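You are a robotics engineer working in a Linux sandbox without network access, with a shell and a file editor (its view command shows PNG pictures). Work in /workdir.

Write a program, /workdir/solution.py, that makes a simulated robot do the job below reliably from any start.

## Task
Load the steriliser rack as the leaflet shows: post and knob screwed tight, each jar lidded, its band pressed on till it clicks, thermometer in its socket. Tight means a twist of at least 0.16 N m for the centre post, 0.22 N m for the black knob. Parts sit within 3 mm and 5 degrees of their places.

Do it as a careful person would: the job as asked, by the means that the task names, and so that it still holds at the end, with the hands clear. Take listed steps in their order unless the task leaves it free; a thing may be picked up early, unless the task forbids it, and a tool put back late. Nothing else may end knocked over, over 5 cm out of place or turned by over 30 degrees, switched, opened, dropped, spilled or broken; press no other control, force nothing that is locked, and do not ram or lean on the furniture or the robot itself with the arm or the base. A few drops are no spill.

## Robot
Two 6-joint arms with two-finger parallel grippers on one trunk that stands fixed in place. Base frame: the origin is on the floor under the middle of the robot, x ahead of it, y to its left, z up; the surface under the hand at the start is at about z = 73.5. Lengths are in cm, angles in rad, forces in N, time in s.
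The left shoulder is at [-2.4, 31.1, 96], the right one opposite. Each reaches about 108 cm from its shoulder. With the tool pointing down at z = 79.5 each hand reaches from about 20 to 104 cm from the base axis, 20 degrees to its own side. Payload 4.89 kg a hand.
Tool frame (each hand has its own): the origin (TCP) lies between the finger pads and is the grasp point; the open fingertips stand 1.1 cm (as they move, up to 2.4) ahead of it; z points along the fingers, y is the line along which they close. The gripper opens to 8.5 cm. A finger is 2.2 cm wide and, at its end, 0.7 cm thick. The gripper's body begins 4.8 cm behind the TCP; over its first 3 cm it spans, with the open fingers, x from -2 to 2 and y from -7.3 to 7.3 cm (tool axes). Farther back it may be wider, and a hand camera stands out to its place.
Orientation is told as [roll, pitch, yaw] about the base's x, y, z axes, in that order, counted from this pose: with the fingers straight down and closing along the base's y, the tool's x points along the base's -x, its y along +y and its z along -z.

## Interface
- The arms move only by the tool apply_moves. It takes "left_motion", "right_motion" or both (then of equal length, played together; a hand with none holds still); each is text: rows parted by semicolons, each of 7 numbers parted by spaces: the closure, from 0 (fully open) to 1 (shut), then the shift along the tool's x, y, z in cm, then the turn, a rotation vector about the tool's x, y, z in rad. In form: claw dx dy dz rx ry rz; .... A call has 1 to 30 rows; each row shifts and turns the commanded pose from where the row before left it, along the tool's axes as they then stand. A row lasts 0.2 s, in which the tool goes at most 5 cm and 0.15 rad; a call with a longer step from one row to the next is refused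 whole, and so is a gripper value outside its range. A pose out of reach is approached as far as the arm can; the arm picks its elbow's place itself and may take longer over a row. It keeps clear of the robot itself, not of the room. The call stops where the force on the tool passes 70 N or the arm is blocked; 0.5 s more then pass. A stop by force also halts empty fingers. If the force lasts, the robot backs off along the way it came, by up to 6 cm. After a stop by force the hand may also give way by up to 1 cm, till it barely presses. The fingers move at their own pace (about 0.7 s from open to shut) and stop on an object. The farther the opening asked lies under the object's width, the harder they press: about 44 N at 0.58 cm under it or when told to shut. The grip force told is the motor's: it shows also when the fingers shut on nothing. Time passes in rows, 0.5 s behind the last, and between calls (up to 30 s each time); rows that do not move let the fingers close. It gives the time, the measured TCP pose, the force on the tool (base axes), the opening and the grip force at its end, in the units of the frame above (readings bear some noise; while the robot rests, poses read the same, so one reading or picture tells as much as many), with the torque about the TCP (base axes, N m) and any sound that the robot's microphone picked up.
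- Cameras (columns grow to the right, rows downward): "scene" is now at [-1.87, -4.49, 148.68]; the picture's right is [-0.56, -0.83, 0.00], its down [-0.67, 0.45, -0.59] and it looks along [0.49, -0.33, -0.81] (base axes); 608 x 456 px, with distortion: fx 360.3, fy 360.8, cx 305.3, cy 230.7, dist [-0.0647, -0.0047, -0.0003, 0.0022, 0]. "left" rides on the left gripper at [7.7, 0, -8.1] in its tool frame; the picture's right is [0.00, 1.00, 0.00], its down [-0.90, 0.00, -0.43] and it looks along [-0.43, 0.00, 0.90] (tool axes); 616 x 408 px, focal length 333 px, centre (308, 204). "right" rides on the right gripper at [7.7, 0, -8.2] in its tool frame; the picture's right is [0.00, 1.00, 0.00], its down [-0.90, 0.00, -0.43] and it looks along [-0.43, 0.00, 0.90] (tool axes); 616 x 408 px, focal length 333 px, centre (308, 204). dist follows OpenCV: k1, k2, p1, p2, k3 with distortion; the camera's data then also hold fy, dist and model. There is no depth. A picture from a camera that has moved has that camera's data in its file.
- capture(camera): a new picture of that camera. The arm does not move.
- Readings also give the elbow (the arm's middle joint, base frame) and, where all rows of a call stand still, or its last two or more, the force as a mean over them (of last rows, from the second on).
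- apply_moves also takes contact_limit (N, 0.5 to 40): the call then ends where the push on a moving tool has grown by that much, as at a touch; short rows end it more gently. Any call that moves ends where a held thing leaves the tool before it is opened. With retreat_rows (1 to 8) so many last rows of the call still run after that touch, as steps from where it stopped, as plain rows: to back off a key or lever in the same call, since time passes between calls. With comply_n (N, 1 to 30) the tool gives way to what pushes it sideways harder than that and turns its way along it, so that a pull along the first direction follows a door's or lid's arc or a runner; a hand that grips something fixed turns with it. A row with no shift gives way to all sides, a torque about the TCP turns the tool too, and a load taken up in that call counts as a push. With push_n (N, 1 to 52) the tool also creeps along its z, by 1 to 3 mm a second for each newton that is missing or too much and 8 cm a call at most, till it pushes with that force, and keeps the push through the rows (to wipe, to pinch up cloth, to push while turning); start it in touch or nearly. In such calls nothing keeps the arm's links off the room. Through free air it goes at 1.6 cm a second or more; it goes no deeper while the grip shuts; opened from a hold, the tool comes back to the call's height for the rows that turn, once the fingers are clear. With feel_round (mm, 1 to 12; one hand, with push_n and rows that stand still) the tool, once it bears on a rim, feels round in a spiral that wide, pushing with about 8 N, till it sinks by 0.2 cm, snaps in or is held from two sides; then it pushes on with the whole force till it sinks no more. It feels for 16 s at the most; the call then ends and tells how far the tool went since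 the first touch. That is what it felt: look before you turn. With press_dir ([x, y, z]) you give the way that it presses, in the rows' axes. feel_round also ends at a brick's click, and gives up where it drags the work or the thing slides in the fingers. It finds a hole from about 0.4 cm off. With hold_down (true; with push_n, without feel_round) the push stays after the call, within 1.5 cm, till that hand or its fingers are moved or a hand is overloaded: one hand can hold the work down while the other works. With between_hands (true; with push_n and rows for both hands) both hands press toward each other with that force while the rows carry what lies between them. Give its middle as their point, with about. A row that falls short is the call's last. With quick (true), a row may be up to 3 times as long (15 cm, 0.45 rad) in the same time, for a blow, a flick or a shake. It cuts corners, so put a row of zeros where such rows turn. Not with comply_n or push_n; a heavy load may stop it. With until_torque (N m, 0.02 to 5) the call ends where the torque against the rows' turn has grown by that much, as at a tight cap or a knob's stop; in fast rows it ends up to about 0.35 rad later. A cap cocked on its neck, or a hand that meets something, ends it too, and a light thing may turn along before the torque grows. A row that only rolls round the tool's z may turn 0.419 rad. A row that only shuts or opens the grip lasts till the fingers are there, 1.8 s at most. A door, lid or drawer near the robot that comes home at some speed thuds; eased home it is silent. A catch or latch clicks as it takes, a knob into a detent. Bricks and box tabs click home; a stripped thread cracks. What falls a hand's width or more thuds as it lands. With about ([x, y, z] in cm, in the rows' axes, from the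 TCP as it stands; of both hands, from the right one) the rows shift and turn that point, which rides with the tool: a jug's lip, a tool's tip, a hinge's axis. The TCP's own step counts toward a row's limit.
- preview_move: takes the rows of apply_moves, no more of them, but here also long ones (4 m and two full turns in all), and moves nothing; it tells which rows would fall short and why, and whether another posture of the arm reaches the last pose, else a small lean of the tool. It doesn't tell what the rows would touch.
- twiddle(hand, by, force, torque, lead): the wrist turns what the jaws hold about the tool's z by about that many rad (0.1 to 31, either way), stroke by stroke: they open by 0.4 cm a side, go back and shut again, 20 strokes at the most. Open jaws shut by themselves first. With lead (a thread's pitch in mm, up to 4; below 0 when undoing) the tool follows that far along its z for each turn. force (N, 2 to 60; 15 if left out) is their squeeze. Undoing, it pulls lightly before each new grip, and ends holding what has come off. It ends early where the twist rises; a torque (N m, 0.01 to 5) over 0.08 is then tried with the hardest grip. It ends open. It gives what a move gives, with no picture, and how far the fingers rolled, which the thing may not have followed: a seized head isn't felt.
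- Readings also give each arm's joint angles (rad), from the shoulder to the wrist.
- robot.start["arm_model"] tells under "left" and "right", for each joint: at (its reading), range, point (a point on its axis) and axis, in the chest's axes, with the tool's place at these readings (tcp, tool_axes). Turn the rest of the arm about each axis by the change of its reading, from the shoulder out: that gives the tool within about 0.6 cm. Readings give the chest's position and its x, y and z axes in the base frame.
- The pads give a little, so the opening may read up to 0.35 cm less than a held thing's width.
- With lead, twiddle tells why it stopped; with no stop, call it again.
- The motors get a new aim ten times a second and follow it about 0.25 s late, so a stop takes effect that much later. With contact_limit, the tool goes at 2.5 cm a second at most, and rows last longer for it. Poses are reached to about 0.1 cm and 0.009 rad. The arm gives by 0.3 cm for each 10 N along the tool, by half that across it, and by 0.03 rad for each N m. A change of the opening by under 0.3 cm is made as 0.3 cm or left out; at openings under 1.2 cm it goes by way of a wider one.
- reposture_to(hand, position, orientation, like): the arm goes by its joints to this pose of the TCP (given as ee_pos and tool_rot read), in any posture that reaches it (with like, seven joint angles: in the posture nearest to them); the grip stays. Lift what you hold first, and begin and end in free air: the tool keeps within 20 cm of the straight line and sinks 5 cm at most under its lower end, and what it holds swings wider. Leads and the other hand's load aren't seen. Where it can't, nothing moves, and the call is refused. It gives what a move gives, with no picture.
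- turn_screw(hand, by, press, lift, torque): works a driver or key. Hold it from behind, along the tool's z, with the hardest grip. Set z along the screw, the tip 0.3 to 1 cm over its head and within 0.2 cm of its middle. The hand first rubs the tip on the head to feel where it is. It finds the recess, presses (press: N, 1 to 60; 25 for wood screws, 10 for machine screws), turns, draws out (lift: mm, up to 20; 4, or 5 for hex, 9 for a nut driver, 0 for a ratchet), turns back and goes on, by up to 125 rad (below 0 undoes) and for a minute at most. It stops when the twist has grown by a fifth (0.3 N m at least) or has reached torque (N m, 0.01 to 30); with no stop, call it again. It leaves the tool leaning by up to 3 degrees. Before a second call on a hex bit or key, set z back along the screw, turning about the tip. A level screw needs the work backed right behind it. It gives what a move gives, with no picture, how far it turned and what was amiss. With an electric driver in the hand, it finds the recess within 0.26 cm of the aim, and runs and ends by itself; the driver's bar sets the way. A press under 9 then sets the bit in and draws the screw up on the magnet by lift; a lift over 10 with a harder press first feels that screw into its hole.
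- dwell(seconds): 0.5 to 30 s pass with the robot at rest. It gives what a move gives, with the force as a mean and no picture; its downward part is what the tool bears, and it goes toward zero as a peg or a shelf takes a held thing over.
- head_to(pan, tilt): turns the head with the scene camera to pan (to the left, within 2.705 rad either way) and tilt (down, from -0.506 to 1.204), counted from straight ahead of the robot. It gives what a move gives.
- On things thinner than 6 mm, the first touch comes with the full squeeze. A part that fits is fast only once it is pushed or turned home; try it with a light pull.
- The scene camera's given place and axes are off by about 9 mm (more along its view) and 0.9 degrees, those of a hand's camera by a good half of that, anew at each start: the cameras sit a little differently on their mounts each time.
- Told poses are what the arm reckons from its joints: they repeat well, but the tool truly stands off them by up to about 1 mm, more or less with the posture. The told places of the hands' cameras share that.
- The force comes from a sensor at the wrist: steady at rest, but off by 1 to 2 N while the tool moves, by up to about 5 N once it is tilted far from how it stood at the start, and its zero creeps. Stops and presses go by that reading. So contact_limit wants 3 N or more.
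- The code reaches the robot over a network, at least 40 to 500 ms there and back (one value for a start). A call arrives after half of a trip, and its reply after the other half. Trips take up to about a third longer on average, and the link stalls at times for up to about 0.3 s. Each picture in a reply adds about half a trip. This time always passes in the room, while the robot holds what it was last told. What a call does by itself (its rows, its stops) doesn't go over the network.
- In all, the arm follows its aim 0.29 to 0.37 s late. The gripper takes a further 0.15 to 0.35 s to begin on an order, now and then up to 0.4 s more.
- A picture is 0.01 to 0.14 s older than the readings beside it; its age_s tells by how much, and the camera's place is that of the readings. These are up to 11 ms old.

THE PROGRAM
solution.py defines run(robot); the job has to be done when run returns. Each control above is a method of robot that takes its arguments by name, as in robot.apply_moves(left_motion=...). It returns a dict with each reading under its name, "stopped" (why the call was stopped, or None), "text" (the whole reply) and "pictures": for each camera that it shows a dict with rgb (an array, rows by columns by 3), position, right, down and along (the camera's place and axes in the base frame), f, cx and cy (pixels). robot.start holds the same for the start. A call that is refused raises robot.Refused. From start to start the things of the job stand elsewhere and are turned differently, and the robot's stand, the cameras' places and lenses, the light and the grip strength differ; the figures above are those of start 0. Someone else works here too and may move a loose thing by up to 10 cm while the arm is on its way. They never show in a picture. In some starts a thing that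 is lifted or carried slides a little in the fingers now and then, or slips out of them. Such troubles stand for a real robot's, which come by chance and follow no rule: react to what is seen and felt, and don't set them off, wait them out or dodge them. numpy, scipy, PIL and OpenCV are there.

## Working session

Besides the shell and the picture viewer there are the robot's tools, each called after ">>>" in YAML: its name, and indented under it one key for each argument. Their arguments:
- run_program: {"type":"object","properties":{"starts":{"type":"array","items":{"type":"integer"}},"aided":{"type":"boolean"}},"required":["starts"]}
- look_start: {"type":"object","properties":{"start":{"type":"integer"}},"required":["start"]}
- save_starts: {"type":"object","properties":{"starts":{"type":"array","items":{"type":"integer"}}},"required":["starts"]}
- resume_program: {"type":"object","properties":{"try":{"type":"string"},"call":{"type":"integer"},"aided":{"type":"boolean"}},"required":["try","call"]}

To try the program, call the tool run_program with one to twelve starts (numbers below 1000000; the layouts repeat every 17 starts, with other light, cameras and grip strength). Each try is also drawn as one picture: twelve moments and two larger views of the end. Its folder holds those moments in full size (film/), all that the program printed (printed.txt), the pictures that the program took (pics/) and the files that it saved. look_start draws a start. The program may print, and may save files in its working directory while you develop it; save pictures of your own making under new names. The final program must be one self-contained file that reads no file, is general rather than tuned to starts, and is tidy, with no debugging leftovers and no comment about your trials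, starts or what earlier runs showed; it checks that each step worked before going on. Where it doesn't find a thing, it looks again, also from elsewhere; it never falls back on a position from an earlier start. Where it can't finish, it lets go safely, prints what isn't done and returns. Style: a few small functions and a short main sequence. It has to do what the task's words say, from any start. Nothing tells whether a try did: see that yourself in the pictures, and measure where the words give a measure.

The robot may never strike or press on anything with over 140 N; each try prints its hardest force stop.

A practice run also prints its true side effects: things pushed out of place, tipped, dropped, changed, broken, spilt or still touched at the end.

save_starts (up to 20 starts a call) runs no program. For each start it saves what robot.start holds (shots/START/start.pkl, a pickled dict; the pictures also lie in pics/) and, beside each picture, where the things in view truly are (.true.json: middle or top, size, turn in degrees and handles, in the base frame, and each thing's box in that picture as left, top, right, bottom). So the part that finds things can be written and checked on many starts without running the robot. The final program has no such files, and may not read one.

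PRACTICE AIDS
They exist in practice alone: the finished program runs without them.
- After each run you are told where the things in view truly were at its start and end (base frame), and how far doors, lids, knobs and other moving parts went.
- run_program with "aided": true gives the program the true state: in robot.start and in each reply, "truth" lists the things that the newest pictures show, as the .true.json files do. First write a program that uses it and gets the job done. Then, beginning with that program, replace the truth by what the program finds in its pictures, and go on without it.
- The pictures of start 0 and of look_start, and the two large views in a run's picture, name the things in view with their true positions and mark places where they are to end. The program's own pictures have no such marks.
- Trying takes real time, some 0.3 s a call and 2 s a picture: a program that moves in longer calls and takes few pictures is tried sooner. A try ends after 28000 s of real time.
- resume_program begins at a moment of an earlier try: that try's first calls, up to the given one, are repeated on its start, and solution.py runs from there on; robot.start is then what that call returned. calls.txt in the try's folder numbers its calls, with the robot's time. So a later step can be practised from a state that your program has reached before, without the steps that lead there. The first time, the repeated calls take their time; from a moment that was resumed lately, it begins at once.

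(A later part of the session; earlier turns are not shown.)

>>> run_program:
  starts: [112,113,114,115,116,117,118,119,120,121,122,123]

```text
start 112: the program ran to its end; ended at 1941 s after 897 calls; force stops 0; side effects: none; picture: runs/027_start112/film.png
truly, at the start (base frame, cm): steriliser rack middle [64.8, -46.5, 76.3], turned -88.0 degrees; jar of cherries middle [36.7, -30.2, 77.2], turned 153.0 degrees; jar of cherries middle [46.5, -36.9, 77.2], turned -6.0 degrees; jar of cherries middle [46.7, -23.1, 77.2], turned -50.0 degrees; jar of cherries middle [44.2, -7.1, 77.2], turned -97.0 degrees; jar of cherries middle [72.3, -30.1, 77.2], turned 38.0 degrees; glass lid middle [58.0, -67.5, 75.0], turned -166.0 degrees; glass lid middle [43.4, -45.5, 75.0], turned 95.0 degrees; glass lid middle [61.7, -86.1, 75.0], turned -168.0 degrees; glass lid middle [55.0, -100.0, 75.0], turned 59.0 degrees; glass lid middle [63.3, -93.5, 75.0], turned -170.0 degrees; blue hold-down star middle [66.2, -12.6, 74.8], turned -45.0 degrees; dial thermometer middle [77.1, -69.9, 75.3], turned -44.0 degrees; centre post middle [73.1, -69.6, 80.9], turned -84.0 degrees; brass band middle [72.3, -61.8, 74.3], turned 90.0 degrees; brass band middle [34.8, -79.5, 74.3], turned 124.0 degrees
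truly, at the end (base frame, cm): steriliser rack middle [64.8, -46.5, 76.3], turned -89.0 degrees; jar of cherries middle [59.6, -50.5, 78.4], turned 52.0 degrees; jar of cherries middle [67.0, -52.8, 78.4], turned -63.0 degrees; jar of cherries middle [71.4, -46.3, 78.4], turned -93.0 degrees; jar of cherries middle [59.4, -42.8, 78.4], turned -126.0 degrees; jar of cherries middle [66.7, -40.1, 78.4], turned -42.0 degrees; glass lid middle [59.4, -42.8, 83.0], turned -141.0 degrees; glass lid middle [67.0, -52.9, 83.0], turned 97.0 degrees; glass lid middle [59.6, -50.5, 83.0], turned -121.0 degrees; glass lid middle [71.4, -46.3, 83.0], turned 99.0 degrees; glass lid middle [66.8, -40.1, 83.0], turned -86.0 degrees; blue hold-down star middle [65.4, -46.5, 84.5], turned -89.0 degrees; dial thermometer middle [55.4, -46.8, 81.4], turned -162.0 degrees; centre post middle [64.8, -46.5, 80.9], turned -67.0 degrees; brass band middle [67.0, -52.8, 82.4], turned 78.0 degrees; brass band middle [71.4, -46.3, 82.4], turned -167.0 degrees
star: it slipped
thermometer: it is not where it was
thermometer: the fingers missed it
thermometer: the fingers missed it
thermometer: it is not where it was
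thermometer: it slipped
The rack is loaded.

start 113: the program ran to its end; ended at 1373 s after 632 calls; force stops 0; side effects: none; picture: runs/027_start113/film.png
truly, at the start (base frame, cm): steriliser rack middle [56.3, -43.6, 76.3], turned -87.0 degrees; jar of cherries middle [33.0, -26.2, 77.2], turned -160.0 degrees; jar of cherries middle [43.2, -8.5, 77.2], turned -69.0 degrees; jar of cherries middle [59.1, -21.0, 77.2], turned 6.0 degrees; jar of cherries middle [27.6, -0.8, 77.2], turned 109.0 degrees; jar of cherries middle [51.4, -28.0, 77.2], turned 179.0 degrees; glass lid middle [31.5, -50.0, 75.0], turned 54.0 degrees; glass lid middle [40.0, -54.2, 75.0], turned -66.0 degrees; glass lid middle [44.0, -73.2, 75.0], turned -92.0 degrees; glass lid middle [45.6, -81.4, 75.0], turned -94.0 degrees; glass lid middle [56.5, -93.2, 75.0], turned 77.0 degrees; blue hold-down star middle [58.8, -3.9, 74.8], turned -77.0 degrees; dial thermometer middle [55.8, -81.2, 74.6], turned -127.0 degrees; centre post middle [62.2, -65.8, 80.9], turned -90.0 degrees; brass band middle [51.0, -62.6, 74.3], turned 170.0 degrees; brass band middle [55.5, -73.2, 74.3], turned 71.0 degrees
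truly, at the end (base frame, cm): steriliser rack middle [56.3, -43.5, 76.3], turned -87.0 degrees; jar of cherries middle [50.8, -40.0, 78.4], turned -163.0 degrees; jar of cherries middle [51.3, -47.8, 78.4], turned 167.0 degrees; jar of cherries middle [58.1, -37.1, 78.4], turned -80.0 degrees; jar of cherries middle [63.0, -43.1, 78.4], turned 27.0 degrees; jar of cherries middle [58.8, -49.7, 78.4], turned 153.0 degrees; glass lid middle [58.8, -49.6, 83.0], turned 80.0 degrees; glass lid middle [50.9, -40.0, 83.0], turned -33.0 degrees; glass lid middle [63.0, -43.1, 83.0], turned -59.0 degrees; glass lid middle [51.2, -47.8, 83.0], turned -44.0 degrees; glass lid middle [58.0, -37.2, 83.0], turned 155.0 degrees; blue hold-down star middle [56.9, -43.5, 84.5], turned -87.0 degrees; dial thermometer middle [47.1, -44.2, 81.4], turned 133.0 degrees; centre post middle [56.3, -43.5, 80.9], turned -64.0 degrees; brass band middle [51.3, -47.8, 82.4], turned -111.0 degrees; brass band middle [58.8, -49.7, 82.4], turned 119.0 degrees
jar: it slipped
The rack is loaded.

start 114: the program ran to its end; ended at 1458 s after 644 calls; force stops 1, the hardest at 70 N; side effects: none; picture: runs/027_start114/film.png
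truly, at the start (base frame, cm): steriliser rack middle [55.7, -40.2, 76.3], turned -89.0 degrees; jar of cherries middle [46.1, -24.0, 77.2], turned -78.0 degrees; jar of cherries middle [40.7, -15.0, 77.2], turned -157.0 degrees; jar of cherries middle [40.4, -5.0, 77.2], turned -120.0 degrees; jar of cherries middle [39.4, 8.9, 77.2], turned -147.0 degrees; jar of cherries middle [60.7, -23.9, 77.2], turned -111.0 degrees; glass lid middle [38.1, -29.2, 75.0], turned 100.0 degrees; glass lid middle [35.6, -41.9, 75.0], turned 163.0 degrees; glass lid middle [48.0, -77.0, 75.0], turned 71.0 degrees; glass lid middle [55.6, -85.2, 75.0], turned 72.0 degrees; glass lid middle [24.5, -80.0, 75.0], turned 115.0 degrees; blue hold-down star middle [58.4, -4.2, 74.8], turned -62.0 degrees; dial thermometer middle [65.4, -70.9, 75.3], turned -91.0 degrees; centre post middle [61.2, -66.9, 80.9], turned -75.0 degrees; brass band middle [42.6, -60.6, 74.3], turned -73.0 degrees; brass band middle [53.5, -57.8, 74.3], turned 12.0 degrees
truly, at the end (base frame, cm): steriliser rack middle [55.7, -40.2, 76.3], turned -89.0 degrees; jar of cherries middle [50.5, -44.1, 78.4], turned 14.0 degrees; jar of cherries middle [57.8, -46.4, 78.4], turned 105.0 degrees; jar of cherries middle [50.3, -36.3, 78.4], turned -165.0 degrees; jar of cherries middle [62.3, -40.1, 78.4], turned 131.0 degrees; jar of cherries middle [57.7, -33.8, 78.4], turned 158.0 degrees; glass lid middle [50.4, -36.3, 83.0], turned 94.0 degrees; glass lid middle [57.7, -46.3, 83.0], turned 169.0 degrees; glass lid middle [50.4, -44.1, 83.0], turned 116.0 degrees; glass lid middle [57.7, -33.8, 83.0], turned 148.0 degrees; glass lid middle [62.4, -40.2, 83.0], turned -169.0 degrees; blue hold-down star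 middle [56.4, -40.1, 84.5], turned -90.0 degrees; dial thermometer middle [46.4, -40.2, 81.4], turned 52.0 degrees; centre post middle [55.7, -40.2, 80.9], turned -50.0 degrees; brass band middle [62.3, -40.1, 82.4], turned -27.0 degrees; brass band middle [57.8, -46.4, 82.4], turned -9.0 degrees
knob: there is no way to take it
The rack is loaded.

start 115: the program ran to its end; ended at 1290 s after 621 calls; force stops 0; side effects: none; picture: runs/027_start115/film.png
truly, at the start (base frame, cm): steriliser rack middle [59.4, -48.0, 76.3], turned -92.0 degrees; jar of cherries middle [47.1, -21.2, 77.2], turned 120.0 degrees; jar of cherries middle [35.7, -19.2, 77.2], turned 41.0 degrees; jar of cherries middle [47.6, -11.6, 77.2], turned -79.0 degrees; jar of cherries middle [39.0, -2.7, 77.2], turned 166.0 degrees; jar of cherries middle [65.1, -30.1, 77.2], turned -137.0 degrees; glass lid middle [43.4, -58.9, 75.0], turned 2.0 degrees; glass lid middle [31.2, -80.3, 75.0], turned -41.0 degrees; glass lid middle [45.7, -67.6, 75.0], turned -180.0 degrees; glass lid middle [34.3, -64.0, 75.0], turned -139.0 degrees; glass lid middle [57.1, -69.0, 75.0], turned -121.0 degrees; blue hold-down star middle [64.9, -11.9, 74.8], turned -53.0 degrees; dial thermometer middle [53.4, -81.5, 74.6], turned -99.0 degrees; centre post middle [71.0, -71.1, 80.9], turned -101.0 degrees; brass band middle [41.7, -39.2, 74.3], turned 14.0 degrees; brass band middle [71.7, -88.9, 74.3], turned -5.0 degrees
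truly, at the end (base frame, cm): steriliser rack middle [59.4, -48.0, 76.3], turned -92.0 degrees; jar of cherries middle [61.2, -54.3, 78.4], turned 35.0 degrees; jar of cherries middle [66.1, -48.2, 78.4], turned -15.0 degrees; jar of cherries middle [53.9, -51.7, 78.4], turned -43.0 degrees; jar of cherries middle [54.2, -43.8, 78.4], turned 127.0 degrees; jar of cherries middle [61.8, -41.8, 78.4], turned 138.0 degrees; glass lid middle [54.3, -43.8, 83.0], turned 32.0 degrees; glass lid middle [61.8, -41.8, 83.0], turned 54.0 degrees; glass lid middle [54.0, -51.7, 83.0], turned -145.0 degrees; glass lid middle [66.1, -48.3, 83.0], turned -97.0 degrees; glass lid middle [61.2, -54.3, 83.0], turned -118.0 degrees; blue hold-down star middle [59.5, -48.6, 84.5], turned -165.0 degrees; dial thermometer middle [50.1, -47.7, 81.4], turned -13.0 degrees; centre post middle [59.4, -48.0, 80.9], turned -71.0 degrees; brass band middle [61.8, -41.8, 82.4], turned 102.0 degrees; brass band middle [61.2, -54.3, 82.4], turned -61.0 degrees
post: it is not to be seen
The rack is loaded.

start 116: the program ran to its end; ended at 1237 s after 549 calls; force stops 0; side effects: none; picture: runs/027_start116/film.png
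truly, at the start (base frame, cm): steriliser rack middle [53.6, -46.0, 76.3], turned -90.0 degrees; jar of cherries middle [35.3, -51.1, 77.2], turned -116.0 degrees; jar of cherries middle [34.0, -12.1, 77.2], turned -113.0 degrees; jar of cherries middle [34.8, -40.3, 77.2], turned 72.0 degrees; jar of cherries middle [49.0, 6.6, 77.2], turned 78.0 degrees; jar of cherries middle [56.3, -28.5, 77.2], turned 15.0 degrees; glass lid middle [36.3, -62.3, 75.0], turned -72.0 degrees; glass lid middle [41.3, -70.4, 75.0], turned -111.0 degrees; glass lid middle [44.5, -83.6, 75.0], turned 104.0 degrees; glass lid middle [63.7, -91.5, 75.0], turned -94.0 degrees; glass lid middle [54.4, -94.5, 75.0], turned -65.0 degrees; blue hold-down star middle [55.0, -10.3, 74.8], turned -176.0 degrees; dial thermometer middle [58.6, -63.7, 74.6], turned 168.0 degrees; centre post middle [63.4, -69.6, 80.9], turned -87.0 degrees; brass band middle [49.9, -62.0, 74.3], turned -138.0 degrees; brass band middle [53.7, -71.6, 74.3], turned -82.0 degrees
truly, at the end (base frame, cm): steriliser rack middle [53.6, -46.0, 76.3], turned -90.0 degrees; jar of cherries middle [48.3, -42.1, 78.4], turned -70.0 degrees; jar of cherries middle [55.7, -39.8, 78.4], turned 135.0 degrees; jar of cherries middle [55.7, -52.2, 78.4], turned 20.0 degrees; jar of cherries middle [60.2, -46.1, 78.4], turned 4.0 degrees; jar of cherries middle [48.2, -49.9, 78.4], turned -120.0 degrees; glass lid middle [48.3, -50.0, 83.0], turned -35.0 degrees; glass lid middle [55.7, -52.2, 83.0], turned -88.0 degrees; glass lid middle [60.3, -46.1, 83.0], turned 139.0 degrees; glass lid middle [55.7, -39.9, 83.0], turned -20.0 degrees; glass lid middle [48.4, -42.0, 83.0], turned -19.0 degrees; blue hold-down star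 middle [53.1, -46.3, 84.5], turned 126.0 degrees; dial thermometer middle [44.2, -46.0, 81.4], turned -57.0 degrees; centre post middle [53.6, -46.0, 80.9], turned -65.0 degrees; brass band middle [55.7, -52.2, 82.4], turned 39.0 degrees; brass band middle [48.2, -49.9, 82.4], turned 16.0 degrees
The rack is loaded.

start 117: the program ran to its end; ended at 1237 s after 595 calls; force stops 0; side effects: none; picture: runs/027_start117/film.png
truly, at the start (base frame, cm): steriliser rack middle [57.3, -40.5, 76.3], turned -82.0 degrees; jar of cherries middle [36.8, -54.5, 77.2], turned 178.0 degrees; jar of cherries middle [41.1, -22.6, 77.2], turned -112.0 degrees; jar of cherries middle [66.6, 10.6, 77.2], turned 106.0 degrees; jar of cherries middle [57.6, 15.5, 77.2], turned 81.0 degrees; jar of cherries middle [32.2, -3.6, 77.2], turned -158.0 degrees; glass lid middle [61.5, -58.5, 75.0], turned -10.0 degrees; glass lid middle [26.5, -56.1, 75.0], turned -176.0 degrees; glass lid middle [64.3, -87.2, 75.0], turned -151.0 degrees; glass lid middle [46.9, -77.8, 75.0], turned 87.0 degrees; glass lid middle [49.2, -85.1, 75.0], turned 99.0 degrees; blue hold-down star middle [58.4, -7.5, 74.8], turned -52.0 degrees; dial thermometer middle [66.5, -69.1, 75.3], turned -46.0 degrees; centre post middle [62.0, -66.8, 80.9], turned -92.0 degrees; brass band middle [51.7, -59.1, 74.3], turned -97.0 degrees; brass band middle [50.1, -94.9, 74.3], turned 59.0 degrees
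truly, at the end (base frame, cm): steriliser rack middle [57.3, -40.5, 76.3], turned -82.0 degrees; jar of cherries middle [63.9, -39.5, 78.4], turned -166.0 degrees; jar of cherries middle [51.5, -37.3, 78.4], turned -112.0 degrees; jar of cherries middle [52.6, -45.1, 78.4], turned -6.0 degrees; jar of cherries middle [60.3, -46.4, 78.4], turned -16.0 degrees; jar of cherries middle [58.5, -34.0, 78.4], turned 90.0 degrees; glass lid middle [52.7, -45.1, 83.0], turned 15.0 degrees; glass lid middle [60.3, -46.5, 83.0], turned -130.0 degrees; glass lid middle [51.4, -37.3, 83.0], turned -120.0 degrees; glass lid middle [58.5, -33.9, 83.0], turned 179.0 degrees; glass lid middle [63.9, -39.6, 83.0], turned 151.0 degrees; blue hold-down star middle [58.0, -40.3, 84.5], turned -82.0 degrees; dial thermometer middle [48.2, -41.6, 81.4], turned -68.0 degrees; centre post middle [57.3, -40.5, 80.9], turned -58.0 degrees; brass band middle [60.3, -46.4, 82.4], turned -74.0 degrees; brass band middle [63.9, -39.5, 82.4], turned 126.0 degrees
The rack is loaded.

start 118: the program ran to its end; ended at 1401 s after 620 calls; force stops 0; side effects: none; picture: runs/027_start118/film.png
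truly, at the start (base frame, cm): steriliser rack middle [53.6, -51.0, 76.3], turned -90.0 degrees; jar of cherries middle [45.1, -32.1, 77.2], turned -94.0 degrees; jar of cherries middle [36.1, -28.2, 77.2], turned -19.0 degrees; jar of cherries middle [31.4, -43.0, 77.2], turned -113.0 degrees; jar of cherries middle [41.0, -1.8, 77.2], turned -96.0 degrees; jar of cherries middle [55.2, -28.8, 77.2], turned -61.0 degrees; glass lid middle [36.9, -53.9, 75.0], turned -149.0 degrees; glass lid middle [48.7, -96.4, 75.0], turned -105.0 degrees; glass lid middle [44.0, -69.6, 75.0], turned -11.0 degrees; glass lid middle [61.5, -94.4, 75.0], turned 111.0 degrees; glass lid middle [50.5, -105.7, 75.0], turned 55.0 degrees; blue hold-down star middle [55.2, -11.5, 74.8], turned 87.0 degrees; dial thermometer middle [60.1, -97.0, 75.4], turned -1.0 degrees; centre post middle [63.7, -75.7, 80.9], turned -82.0 degrees; brass band middle [54.0, -67.3, 74.3], turned -48.0 degrees; brass band middle [53.9, -76.2, 74.3], turned -90.0 degrees
truly, at the end (base frame, cm): steriliser rack middle [53.6, -51.0, 76.3], turned -90.0 degrees; jar of cherries middle [48.4, -47.1, 78.4], turned -86.0 degrees; jar of cherries middle [55.8, -44.7, 78.4], turned -102.0 degrees; jar of cherries middle [55.7, -57.2, 78.4], turned -153.0 degrees; jar of cherries middle [48.4, -54.9, 78.4], turned 122.0 degrees; jar of cherries middle [60.3, -51.0, 78.4], turned -99.0 degrees; glass lid middle [55.8, -57.2, 83.0], turned -136.0 degrees; glass lid middle [48.4, -54.9, 83.0], turned -60.0 degrees; glass lid middle [60.3, -50.9, 83.0], turned 19.0 degrees; glass lid middle [55.7, -44.7, 83.0], turned 109.0 degrees; glass lid middle [48.3, -47.1, 83.0], turned 100.0 degrees; blue hold-down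 star middle [53.0, -50.6, 84.5], turned 56.0 degrees; dial thermometer middle [44.4, -51.1, 81.4], turned 168.0 degrees; centre post middle [53.6, -51.0, 80.9], turned -57.0 degrees; brass band middle [48.4, -54.9, 82.4], turned -78.0 degrees; brass band middle [55.7, -57.2, 82.4], turned -114.0 degrees
jar: it is not where it was
The rack is loaded.

start 119: the program ran to its end; ended at 1339 s after 620 calls; force stops 0; side effects: none; picture: runs/027_start119/film.png
truly, at the start (base frame, cm): steriliser rack middle [54.6, -42.6, 76.3], turned -89.0 degrees; jar of cherries middle [46.4, -18.5, 77.2], turned -171.0 degrees; jar of cherries middle [53.1, 9.4, 77.2], turned -92.0 degrees; jar of cherries middle [39.6, 1.1, 77.2], turned 177.0 degrees; jar of cherries middle [31.0, -7.3, 77.2], turned -101.0 degrees; jar of cherries middle [57.4, -23.2, 77.2], turned -19.0 degrees; glass lid middle [46.0, -73.7, 75.0], turned 56.0 degrees; glass lid middle [37.4, -52.7, 75.0], turned 122.0 degrees; glass lid middle [56.1, -58.2, 75.0], turned 55.0 degrees; glass lid middle [34.9, -75.8, 75.0], turned 149.0 degrees; glass lid middle [49.6, -85.8, 75.0], turned 4.0 degrees; blue hold-down star middle [60.7, -7.5, 74.8], turned 95.0 degrees; dial thermometer middle [36.5, -63.8, 74.6], turned -97.0 degrees; centre post middle [62.2, -65.8, 80.9], turned -90.0 degrees; brass band middle [31.6, -35.2, 74.3], turned -106.0 degrees; brass band middle [54.5, -70.6, 74.3], turned -101.0 degrees
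truly, at the end (base frame, cm): steriliser rack middle [54.7, -42.6, 76.3], turned -89.0 degrees; jar of cherries middle [56.7, -36.2, 78.4], turned 92.0 degrees; jar of cherries middle [61.2, -42.5, 78.4], turned -162.0 degrees; jar of cherries middle [56.9, -48.8, 78.4], turned 72.0 degrees; jar of cherries middle [49.4, -46.6, 78.4], turned 125.0 degrees; jar of cherries middle [49.2, -38.8, 78.4], turned -27.0 degrees; glass lid middle [56.7, -36.3, 83.0], turned 131.0 degrees; glass lid middle [49.4, -46.6, 83.0], turned 149.0 degrees; glass lid middle [56.9, -48.8, 83.0], turned 81.0 degrees; glass lid middle [61.2, -42.5, 83.0], turned -161.0 degrees; glass lid middle [49.3, -38.9, 83.0], turned 50.0 degrees; blue hold-down star middle [54.1, -42.3, 84.5], turned 55.0 degrees; dial thermometer middle [45.6, -42.8, 81.4], turned -32.0 degrees; centre post middle [54.7, -42.6, 80.9], turned -59.0 degrees; brass band middle [56.9, -48.8, 82.4], turned -165.0 degrees; brass band middle [49.4, -46.6, 82.4], turned -39.0 degrees
jar: it is not where it was
The rack is loaded.

start 120: the program ran to its end; ended at 1409 s after 666 calls; force stops 0; side effects: none; picture: runs/027_start120/film.png
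truly, at the start (base frame, cm): steriliser rack middle [67.9, -44.9, 76.3], turned 178.0 degrees; jar of cherries middle [52.1, -29.5, 77.2], turned -171.0 degrees; jar of cherries middle [40.6, -23.6, 77.2], turned 53.0 degrees; jar of cherries middle [52.6, -13.1, 77.2], turned -36.0 degrees; jar of cherries middle [42.7, -9.0, 77.2], turned -50.0 degrees; jar of cherries middle [65.2, -29.0, 77.2], turned -98.0 degrees; glass lid middle [72.4, -93.2, 75.0], turned -95.0 degrees; glass lid middle [64.2, -79.9, 75.0], turned -39.0 degrees; glass lid middle [43.0, -93.0, 75.0], turned 127.0 degrees; glass lid middle [43.0, -76.9, 75.0], turned 24.0 degrees; glass lid middle [52.9, -82.4, 75.0], turned 2.0 degrees; blue hold-down star middle [70.0, -12.1, 74.8], turned -54.0 degrees; dial thermometer middle [56.5, -74.1, 74.6], turned 57.0 degrees; centre post middle [74.3, -70.2, 80.9], turned -87.0 degrees; brass band middle [37.1, -56.1, 74.3], turned -165.0 degrees; brass band middle [62.4, -61.1, 74.3], turned 96.0 degrees
truly, at the end (base frame, cm): steriliser rack middle [68.0, -44.9, 76.3], turned 178.0 degrees; jar of cherries middle [74.2, -47.1, 78.4], turned -149.0 degrees; jar of cherries middle [67.8, -51.4, 78.4], turned 118.0 degrees; jar of cherries middle [72.1, -39.7, 78.4], turned -143.0 degrees; jar of cherries middle [64.3, -39.3, 78.4], turned -82.0 degrees; jar of cherries middle [61.6, -46.7, 78.4], turned -40.0 degrees; glass lid middle [74.3, -47.1, 83.0], turned 179.0 degrees; glass lid middle [72.1, -39.7, 83.0], turned 89.0 degrees; glass lid middle [67.9, -51.4, 83.0], turned 8.0 degrees; blue hold-down star middle [68.6, -45.1, 84.5], turned -110.0 degrees; dial thermometer middle [68.2, -35.5, 81.4], turned -7.0 degrees; centre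 post middle [68.0, -44.9, 80.9], turned -63.0 degrees; brass band middle [72.1, -39.7, 82.4], turned -69.0 degrees; brass band middle [61.6, -46.7, 82.4], turned 72.0 degrees; brass band middle [67.8, -51.4, 82.4], turned 100.0 degrees; brass band middle [74.2, -47.1, 82.4], turned -97.0 degrees
band: it slipped
star: it slipped
The rack is loaded.

start 121: the program ran to its end; ended at 1374 s after 582 calls; force stops 0; side effects: none; picture: runs/027_start121/film.png
truly, at the start (base frame, cm): steriliser rack middle [58.6, -51.0, 76.3], turned -90.0 degrees; jar of cherries middle [42.5, -42.0, 77.2], turned 115.0 degrees; jar of cherries middle [39.7, -32.3, 77.2], turned 2.0 degrees; jar of cherries middle [43.7, -22.4, 77.2], turned -98.0 degrees; jar of cherries middle [37.5, -11.5, 77.2], turned 77.0 degrees; jar of cherries middle [71.5, -34.1, 77.2], turned -96.0 degrees; glass lid middle [41.8, -57.1, 75.0], turned -6.0 degrees; glass lid middle [70.2, -93.7, 75.0], turned -134.0 degrees; glass lid middle [40.7, -66.2, 75.0], turned 58.0 degrees; glass lid middle [38.9, -78.5, 75.0], turned 78.0 degrees; glass lid middle [47.7, -103.9, 75.0], turned -90.0 degrees; blue hold-down star middle [61.4, -16.9, 74.8], turned -46.0 degrees; dial thermometer middle [45.1, -71.5, 74.6], turned -32.0 degrees; centre post middle [67.2, -75.8, 80.9], turned -90.0 degrees; brass band middle [67.0, -67.6, 74.3], turned -148.0 degrees; brass band middle [55.0, -80.0, 74.3], turned -74.0 degrees
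truly, at the end (base frame, cm): steriliser rack middle [58.6, -51.0, 76.3], turned -91.0 degrees; jar of cherries middle [53.4, -47.1, 78.4], turned 137.0 degrees; jar of cherries middle [60.7, -57.4, 78.4], turned -65.0 degrees; jar of cherries middle [53.3, -54.8, 78.4], turned 149.0 degrees; jar of cherries middle [60.8, -44.7, 78.4], turned -29.0 degrees; jar of cherries middle [65.3, -51.1, 78.4], turned -133.0 degrees; glass lid middle [53.5, -47.0, 83.0], turned 16.0 degrees; glass lid middle [53.3, -54.8, 83.0], turned -89.0 degrees; glass lid middle [65.3, -51.1, 83.0], turned 87.0 degrees; glass lid middle [60.7, -57.4, 83.0], turned 175.0 degrees; glass lid middle [60.8, -44.7, 83.0], turned -1.0 degrees; blue hold-down star middle [59.3, -51.0, 84.5], turned -91.0 degrees; dial thermometer middle [49.5, -50.9, 81.4], turned -153.0 degrees; centre post middle [58.6, -51.0, 80.9], turned -69.0 degrees; brass band middle [60.7, -57.4, 82.4], turned -126.0 degrees; brass band middle [60.8, -44.7, 82.4], turned -128.0 degrees
jar: it is not where it was
The rack is loaded.

start 122: the program ran to its end; ended at 1264 s after 568 calls; force stops 0; side effects: none; picture: runs/027_start122/film.png
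truly, at the start (base frame, cm): steriliser rack middle [55.2, -39.5, 76.3], turned -90.0 degrees; jar of cherries middle [35.8, -46.3, 77.2], turned -13.0 degrees; jar of cherries middle [45.9, -13.1, 77.2], turned -113.0 degrees; jar of cherries middle [38.5, -28.2, 77.2], turned 180.0 degrees; jar of cherries middle [32.5, -19.5, 77.2], turned 107.0 degrees; jar of cherries middle [56.5, -23.5, 77.2], turned -94.0 degrees; glass lid middle [36.7, -71.5, 75.0], turned -173.0 degrees; glass lid middle [55.7, -90.0, 75.0], turned -112.0 degrees; glass lid middle [64.5, -56.6, 75.0], turned 9.0 degrees; glass lid middle [39.0, -57.6, 75.0], turned -143.0 degrees; blue hold-down star middle [60.0, -7.1, 74.8], turned -54.0 degrees; dial thermometer middle [46.9, -81.2, 74.6], turned -131.0 degrees; centre post middle [62.7, -65.6, 80.9], turned -88.0 degrees; brass band middle [56.6, -56.3, 74.3], turned -100.0 degrees; brass band middle [65.6, -88.8, 74.3], turned 70.0 degrees; brass band middle [47.1, -73.9, 74.3], turned -92.0 degrees
truly, at the end (base frame, cm): steriliser rack middle [55.1, -39.4, 76.3], turned -90.0 degrees; jar of cherries middle [57.2, -33.2, 78.4], turned -58.0 degrees; jar of cherries middle [61.7, -39.5, 78.4], turned -172.0 degrees; jar of cherries middle [57.1, -45.7, 78.4], turned 105.0 degrees; jar of cherries middle [49.9, -35.6, 78.4], turned 62.0 degrees; jar of cherries middle [49.8, -43.3, 78.4], turned 115.0 degrees; glass lid middle [49.9, -35.6, 83.0], turned -122.0 degrees; glass lid middle [49.9, -43.3, 83.0], turned -68.0 degrees; glass lid middle [57.1, -45.7, 83.0], turned -44.0 degrees; glass lid middle [57.2, -33.3, 83.0], turned -68.0 degrees; glass lid middle [61.7, -39.5, 83.0], turned -75.0 degrees; blue hold-down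 star middle [55.8, -39.5, 84.5], turned -90.0 degrees; dial thermometer middle [45.8, -39.4, 81.4], turned 106.0 degrees; centre post middle [55.1, -39.4, 80.9], turned -59.0 degrees; brass band middle [57.1, -45.7, 82.4], turned -107.0 degrees; brass band middle [57.2, -33.2, 82.4], turned -177.0 degrees
jar: it is not where it was
The rack is loaded.

start 123: the program ran to its end; ended at 1427 s after 638 calls; force stops 0; side effects: none; picture: runs/027_start123/film.png
truly, at the start (base frame, cm): steriliser rack middle [53.6, -41.0, 76.3], turned -90.0 degrees; jar of cherries middle [31.3, -25.5, 77.2], turned 80.0 degrees; jar of cherries middle [46.1, -15.1, 77.2], turned -110.0 degrees; jar of cherries middle [25.8, -3.4, 77.2], turned 158.0 degrees; jar of cherries middle [39.0, 7.4, 77.2], turned 73.0 degrees; jar of cherries middle [49.8, -23.9, 77.2], turned -83.0 degrees; glass lid middle [34.7, -65.7, 75.0], turned -103.0 degrees; glass lid middle [63.9, -60.6, 75.0], turned -89.0 degrees; glass lid middle [25.5, -88.6, 75.0], turned -80.0 degrees; glass lid middle [45.6, -69.9, 75.0], turned 125.0 degrees; glass lid middle [38.9, -90.9, 75.0], turned -164.0 degrees; blue hold-down star middle [60.0, -7.1, 74.8], turned -54.0 degrees; dial thermometer middle [52.2, -65.3, 74.6], turned -167.0 degrees; centre post middle [62.4, -68.3, 80.9], turned -83.0 degrees; brass band middle [37.3, -45.4, 74.3], turned 173.0 degrees; brass band middle [31.3, -75.8, 74.3], turned 176.0 degrees
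truly, at the end (base frame, cm): steriliser rack middle [53.6, -41.0, 76.3], turned -90.0 degrees; jar of cherries middle [55.7, -34.7, 78.4], turned -10.0 degrees; jar of cherries middle [55.6, -47.3, 78.4], turned 161.0 degrees; jar of cherries middle [60.3, -41.0, 78.4], turned 78.0 degrees; jar of cherries middle [48.3, -37.1, 78.4], turned 28.0 degrees; jar of cherries middle [48.3, -44.8, 78.4], turned -155.0 degrees; glass lid middle [55.7, -34.6, 83.0], turned -21.0 degrees; glass lid middle [55.7, -47.3, 83.0], turned -134.0 degrees; glass lid middle [60.3, -41.0, 83.0], turned -5.0 degrees; glass lid middle [48.3, -37.1, 83.0], turned 170.0 degrees; glass lid middle [48.3, -44.9, 83.0], turned -105.0 degrees; blue hold-down star middle [54.2, -41.0, 84.5], turned -90.0 degrees; dial thermometer middle [44.3, -40.8, 81.4], turned -5.0 degrees; centre post middle [53.6, -41.0, 80.9], turned -56.0 degrees; brass band middle [48.3, -44.8, 82.4], turned -134.0 degrees; brass band middle [48.3, -37.1, 82.4], turned -138.0 degrees
band: the fingers missed it
The rack is loaded.
```

```bash
cd /workdir && md5sum solution.py tmp/sol_027.py && wc -l solution.py && ls runs | tail -30 && ls runs/027_start114 && cat runs/027_start114/printed.txt
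```

```text
6f5f7815f355bae8b8c76609fdff9a97  solution.py
6f5f7815f355bae8b8c76609fdff9a97  tmp/sol_027.py
1142 solution.py
024_start103
024_start104
024_start105
024_start106
024_start107
024_start108
024_start109
024_start110
024_start111
025_start0
025_start1
025_start11
025_start4
025_start6
025_start9
026_start10
026_start13
026_start14
027_start112
027_start113
027_start114
027_start115
027_start116
027_start117
027_start118
027_start119
027_start120
027_start121
027_start122
027_start123
calls.txt
film
film.png
pics
printed.txt
solution.py
knob: there is no way to take it
The rack is loaded.
```

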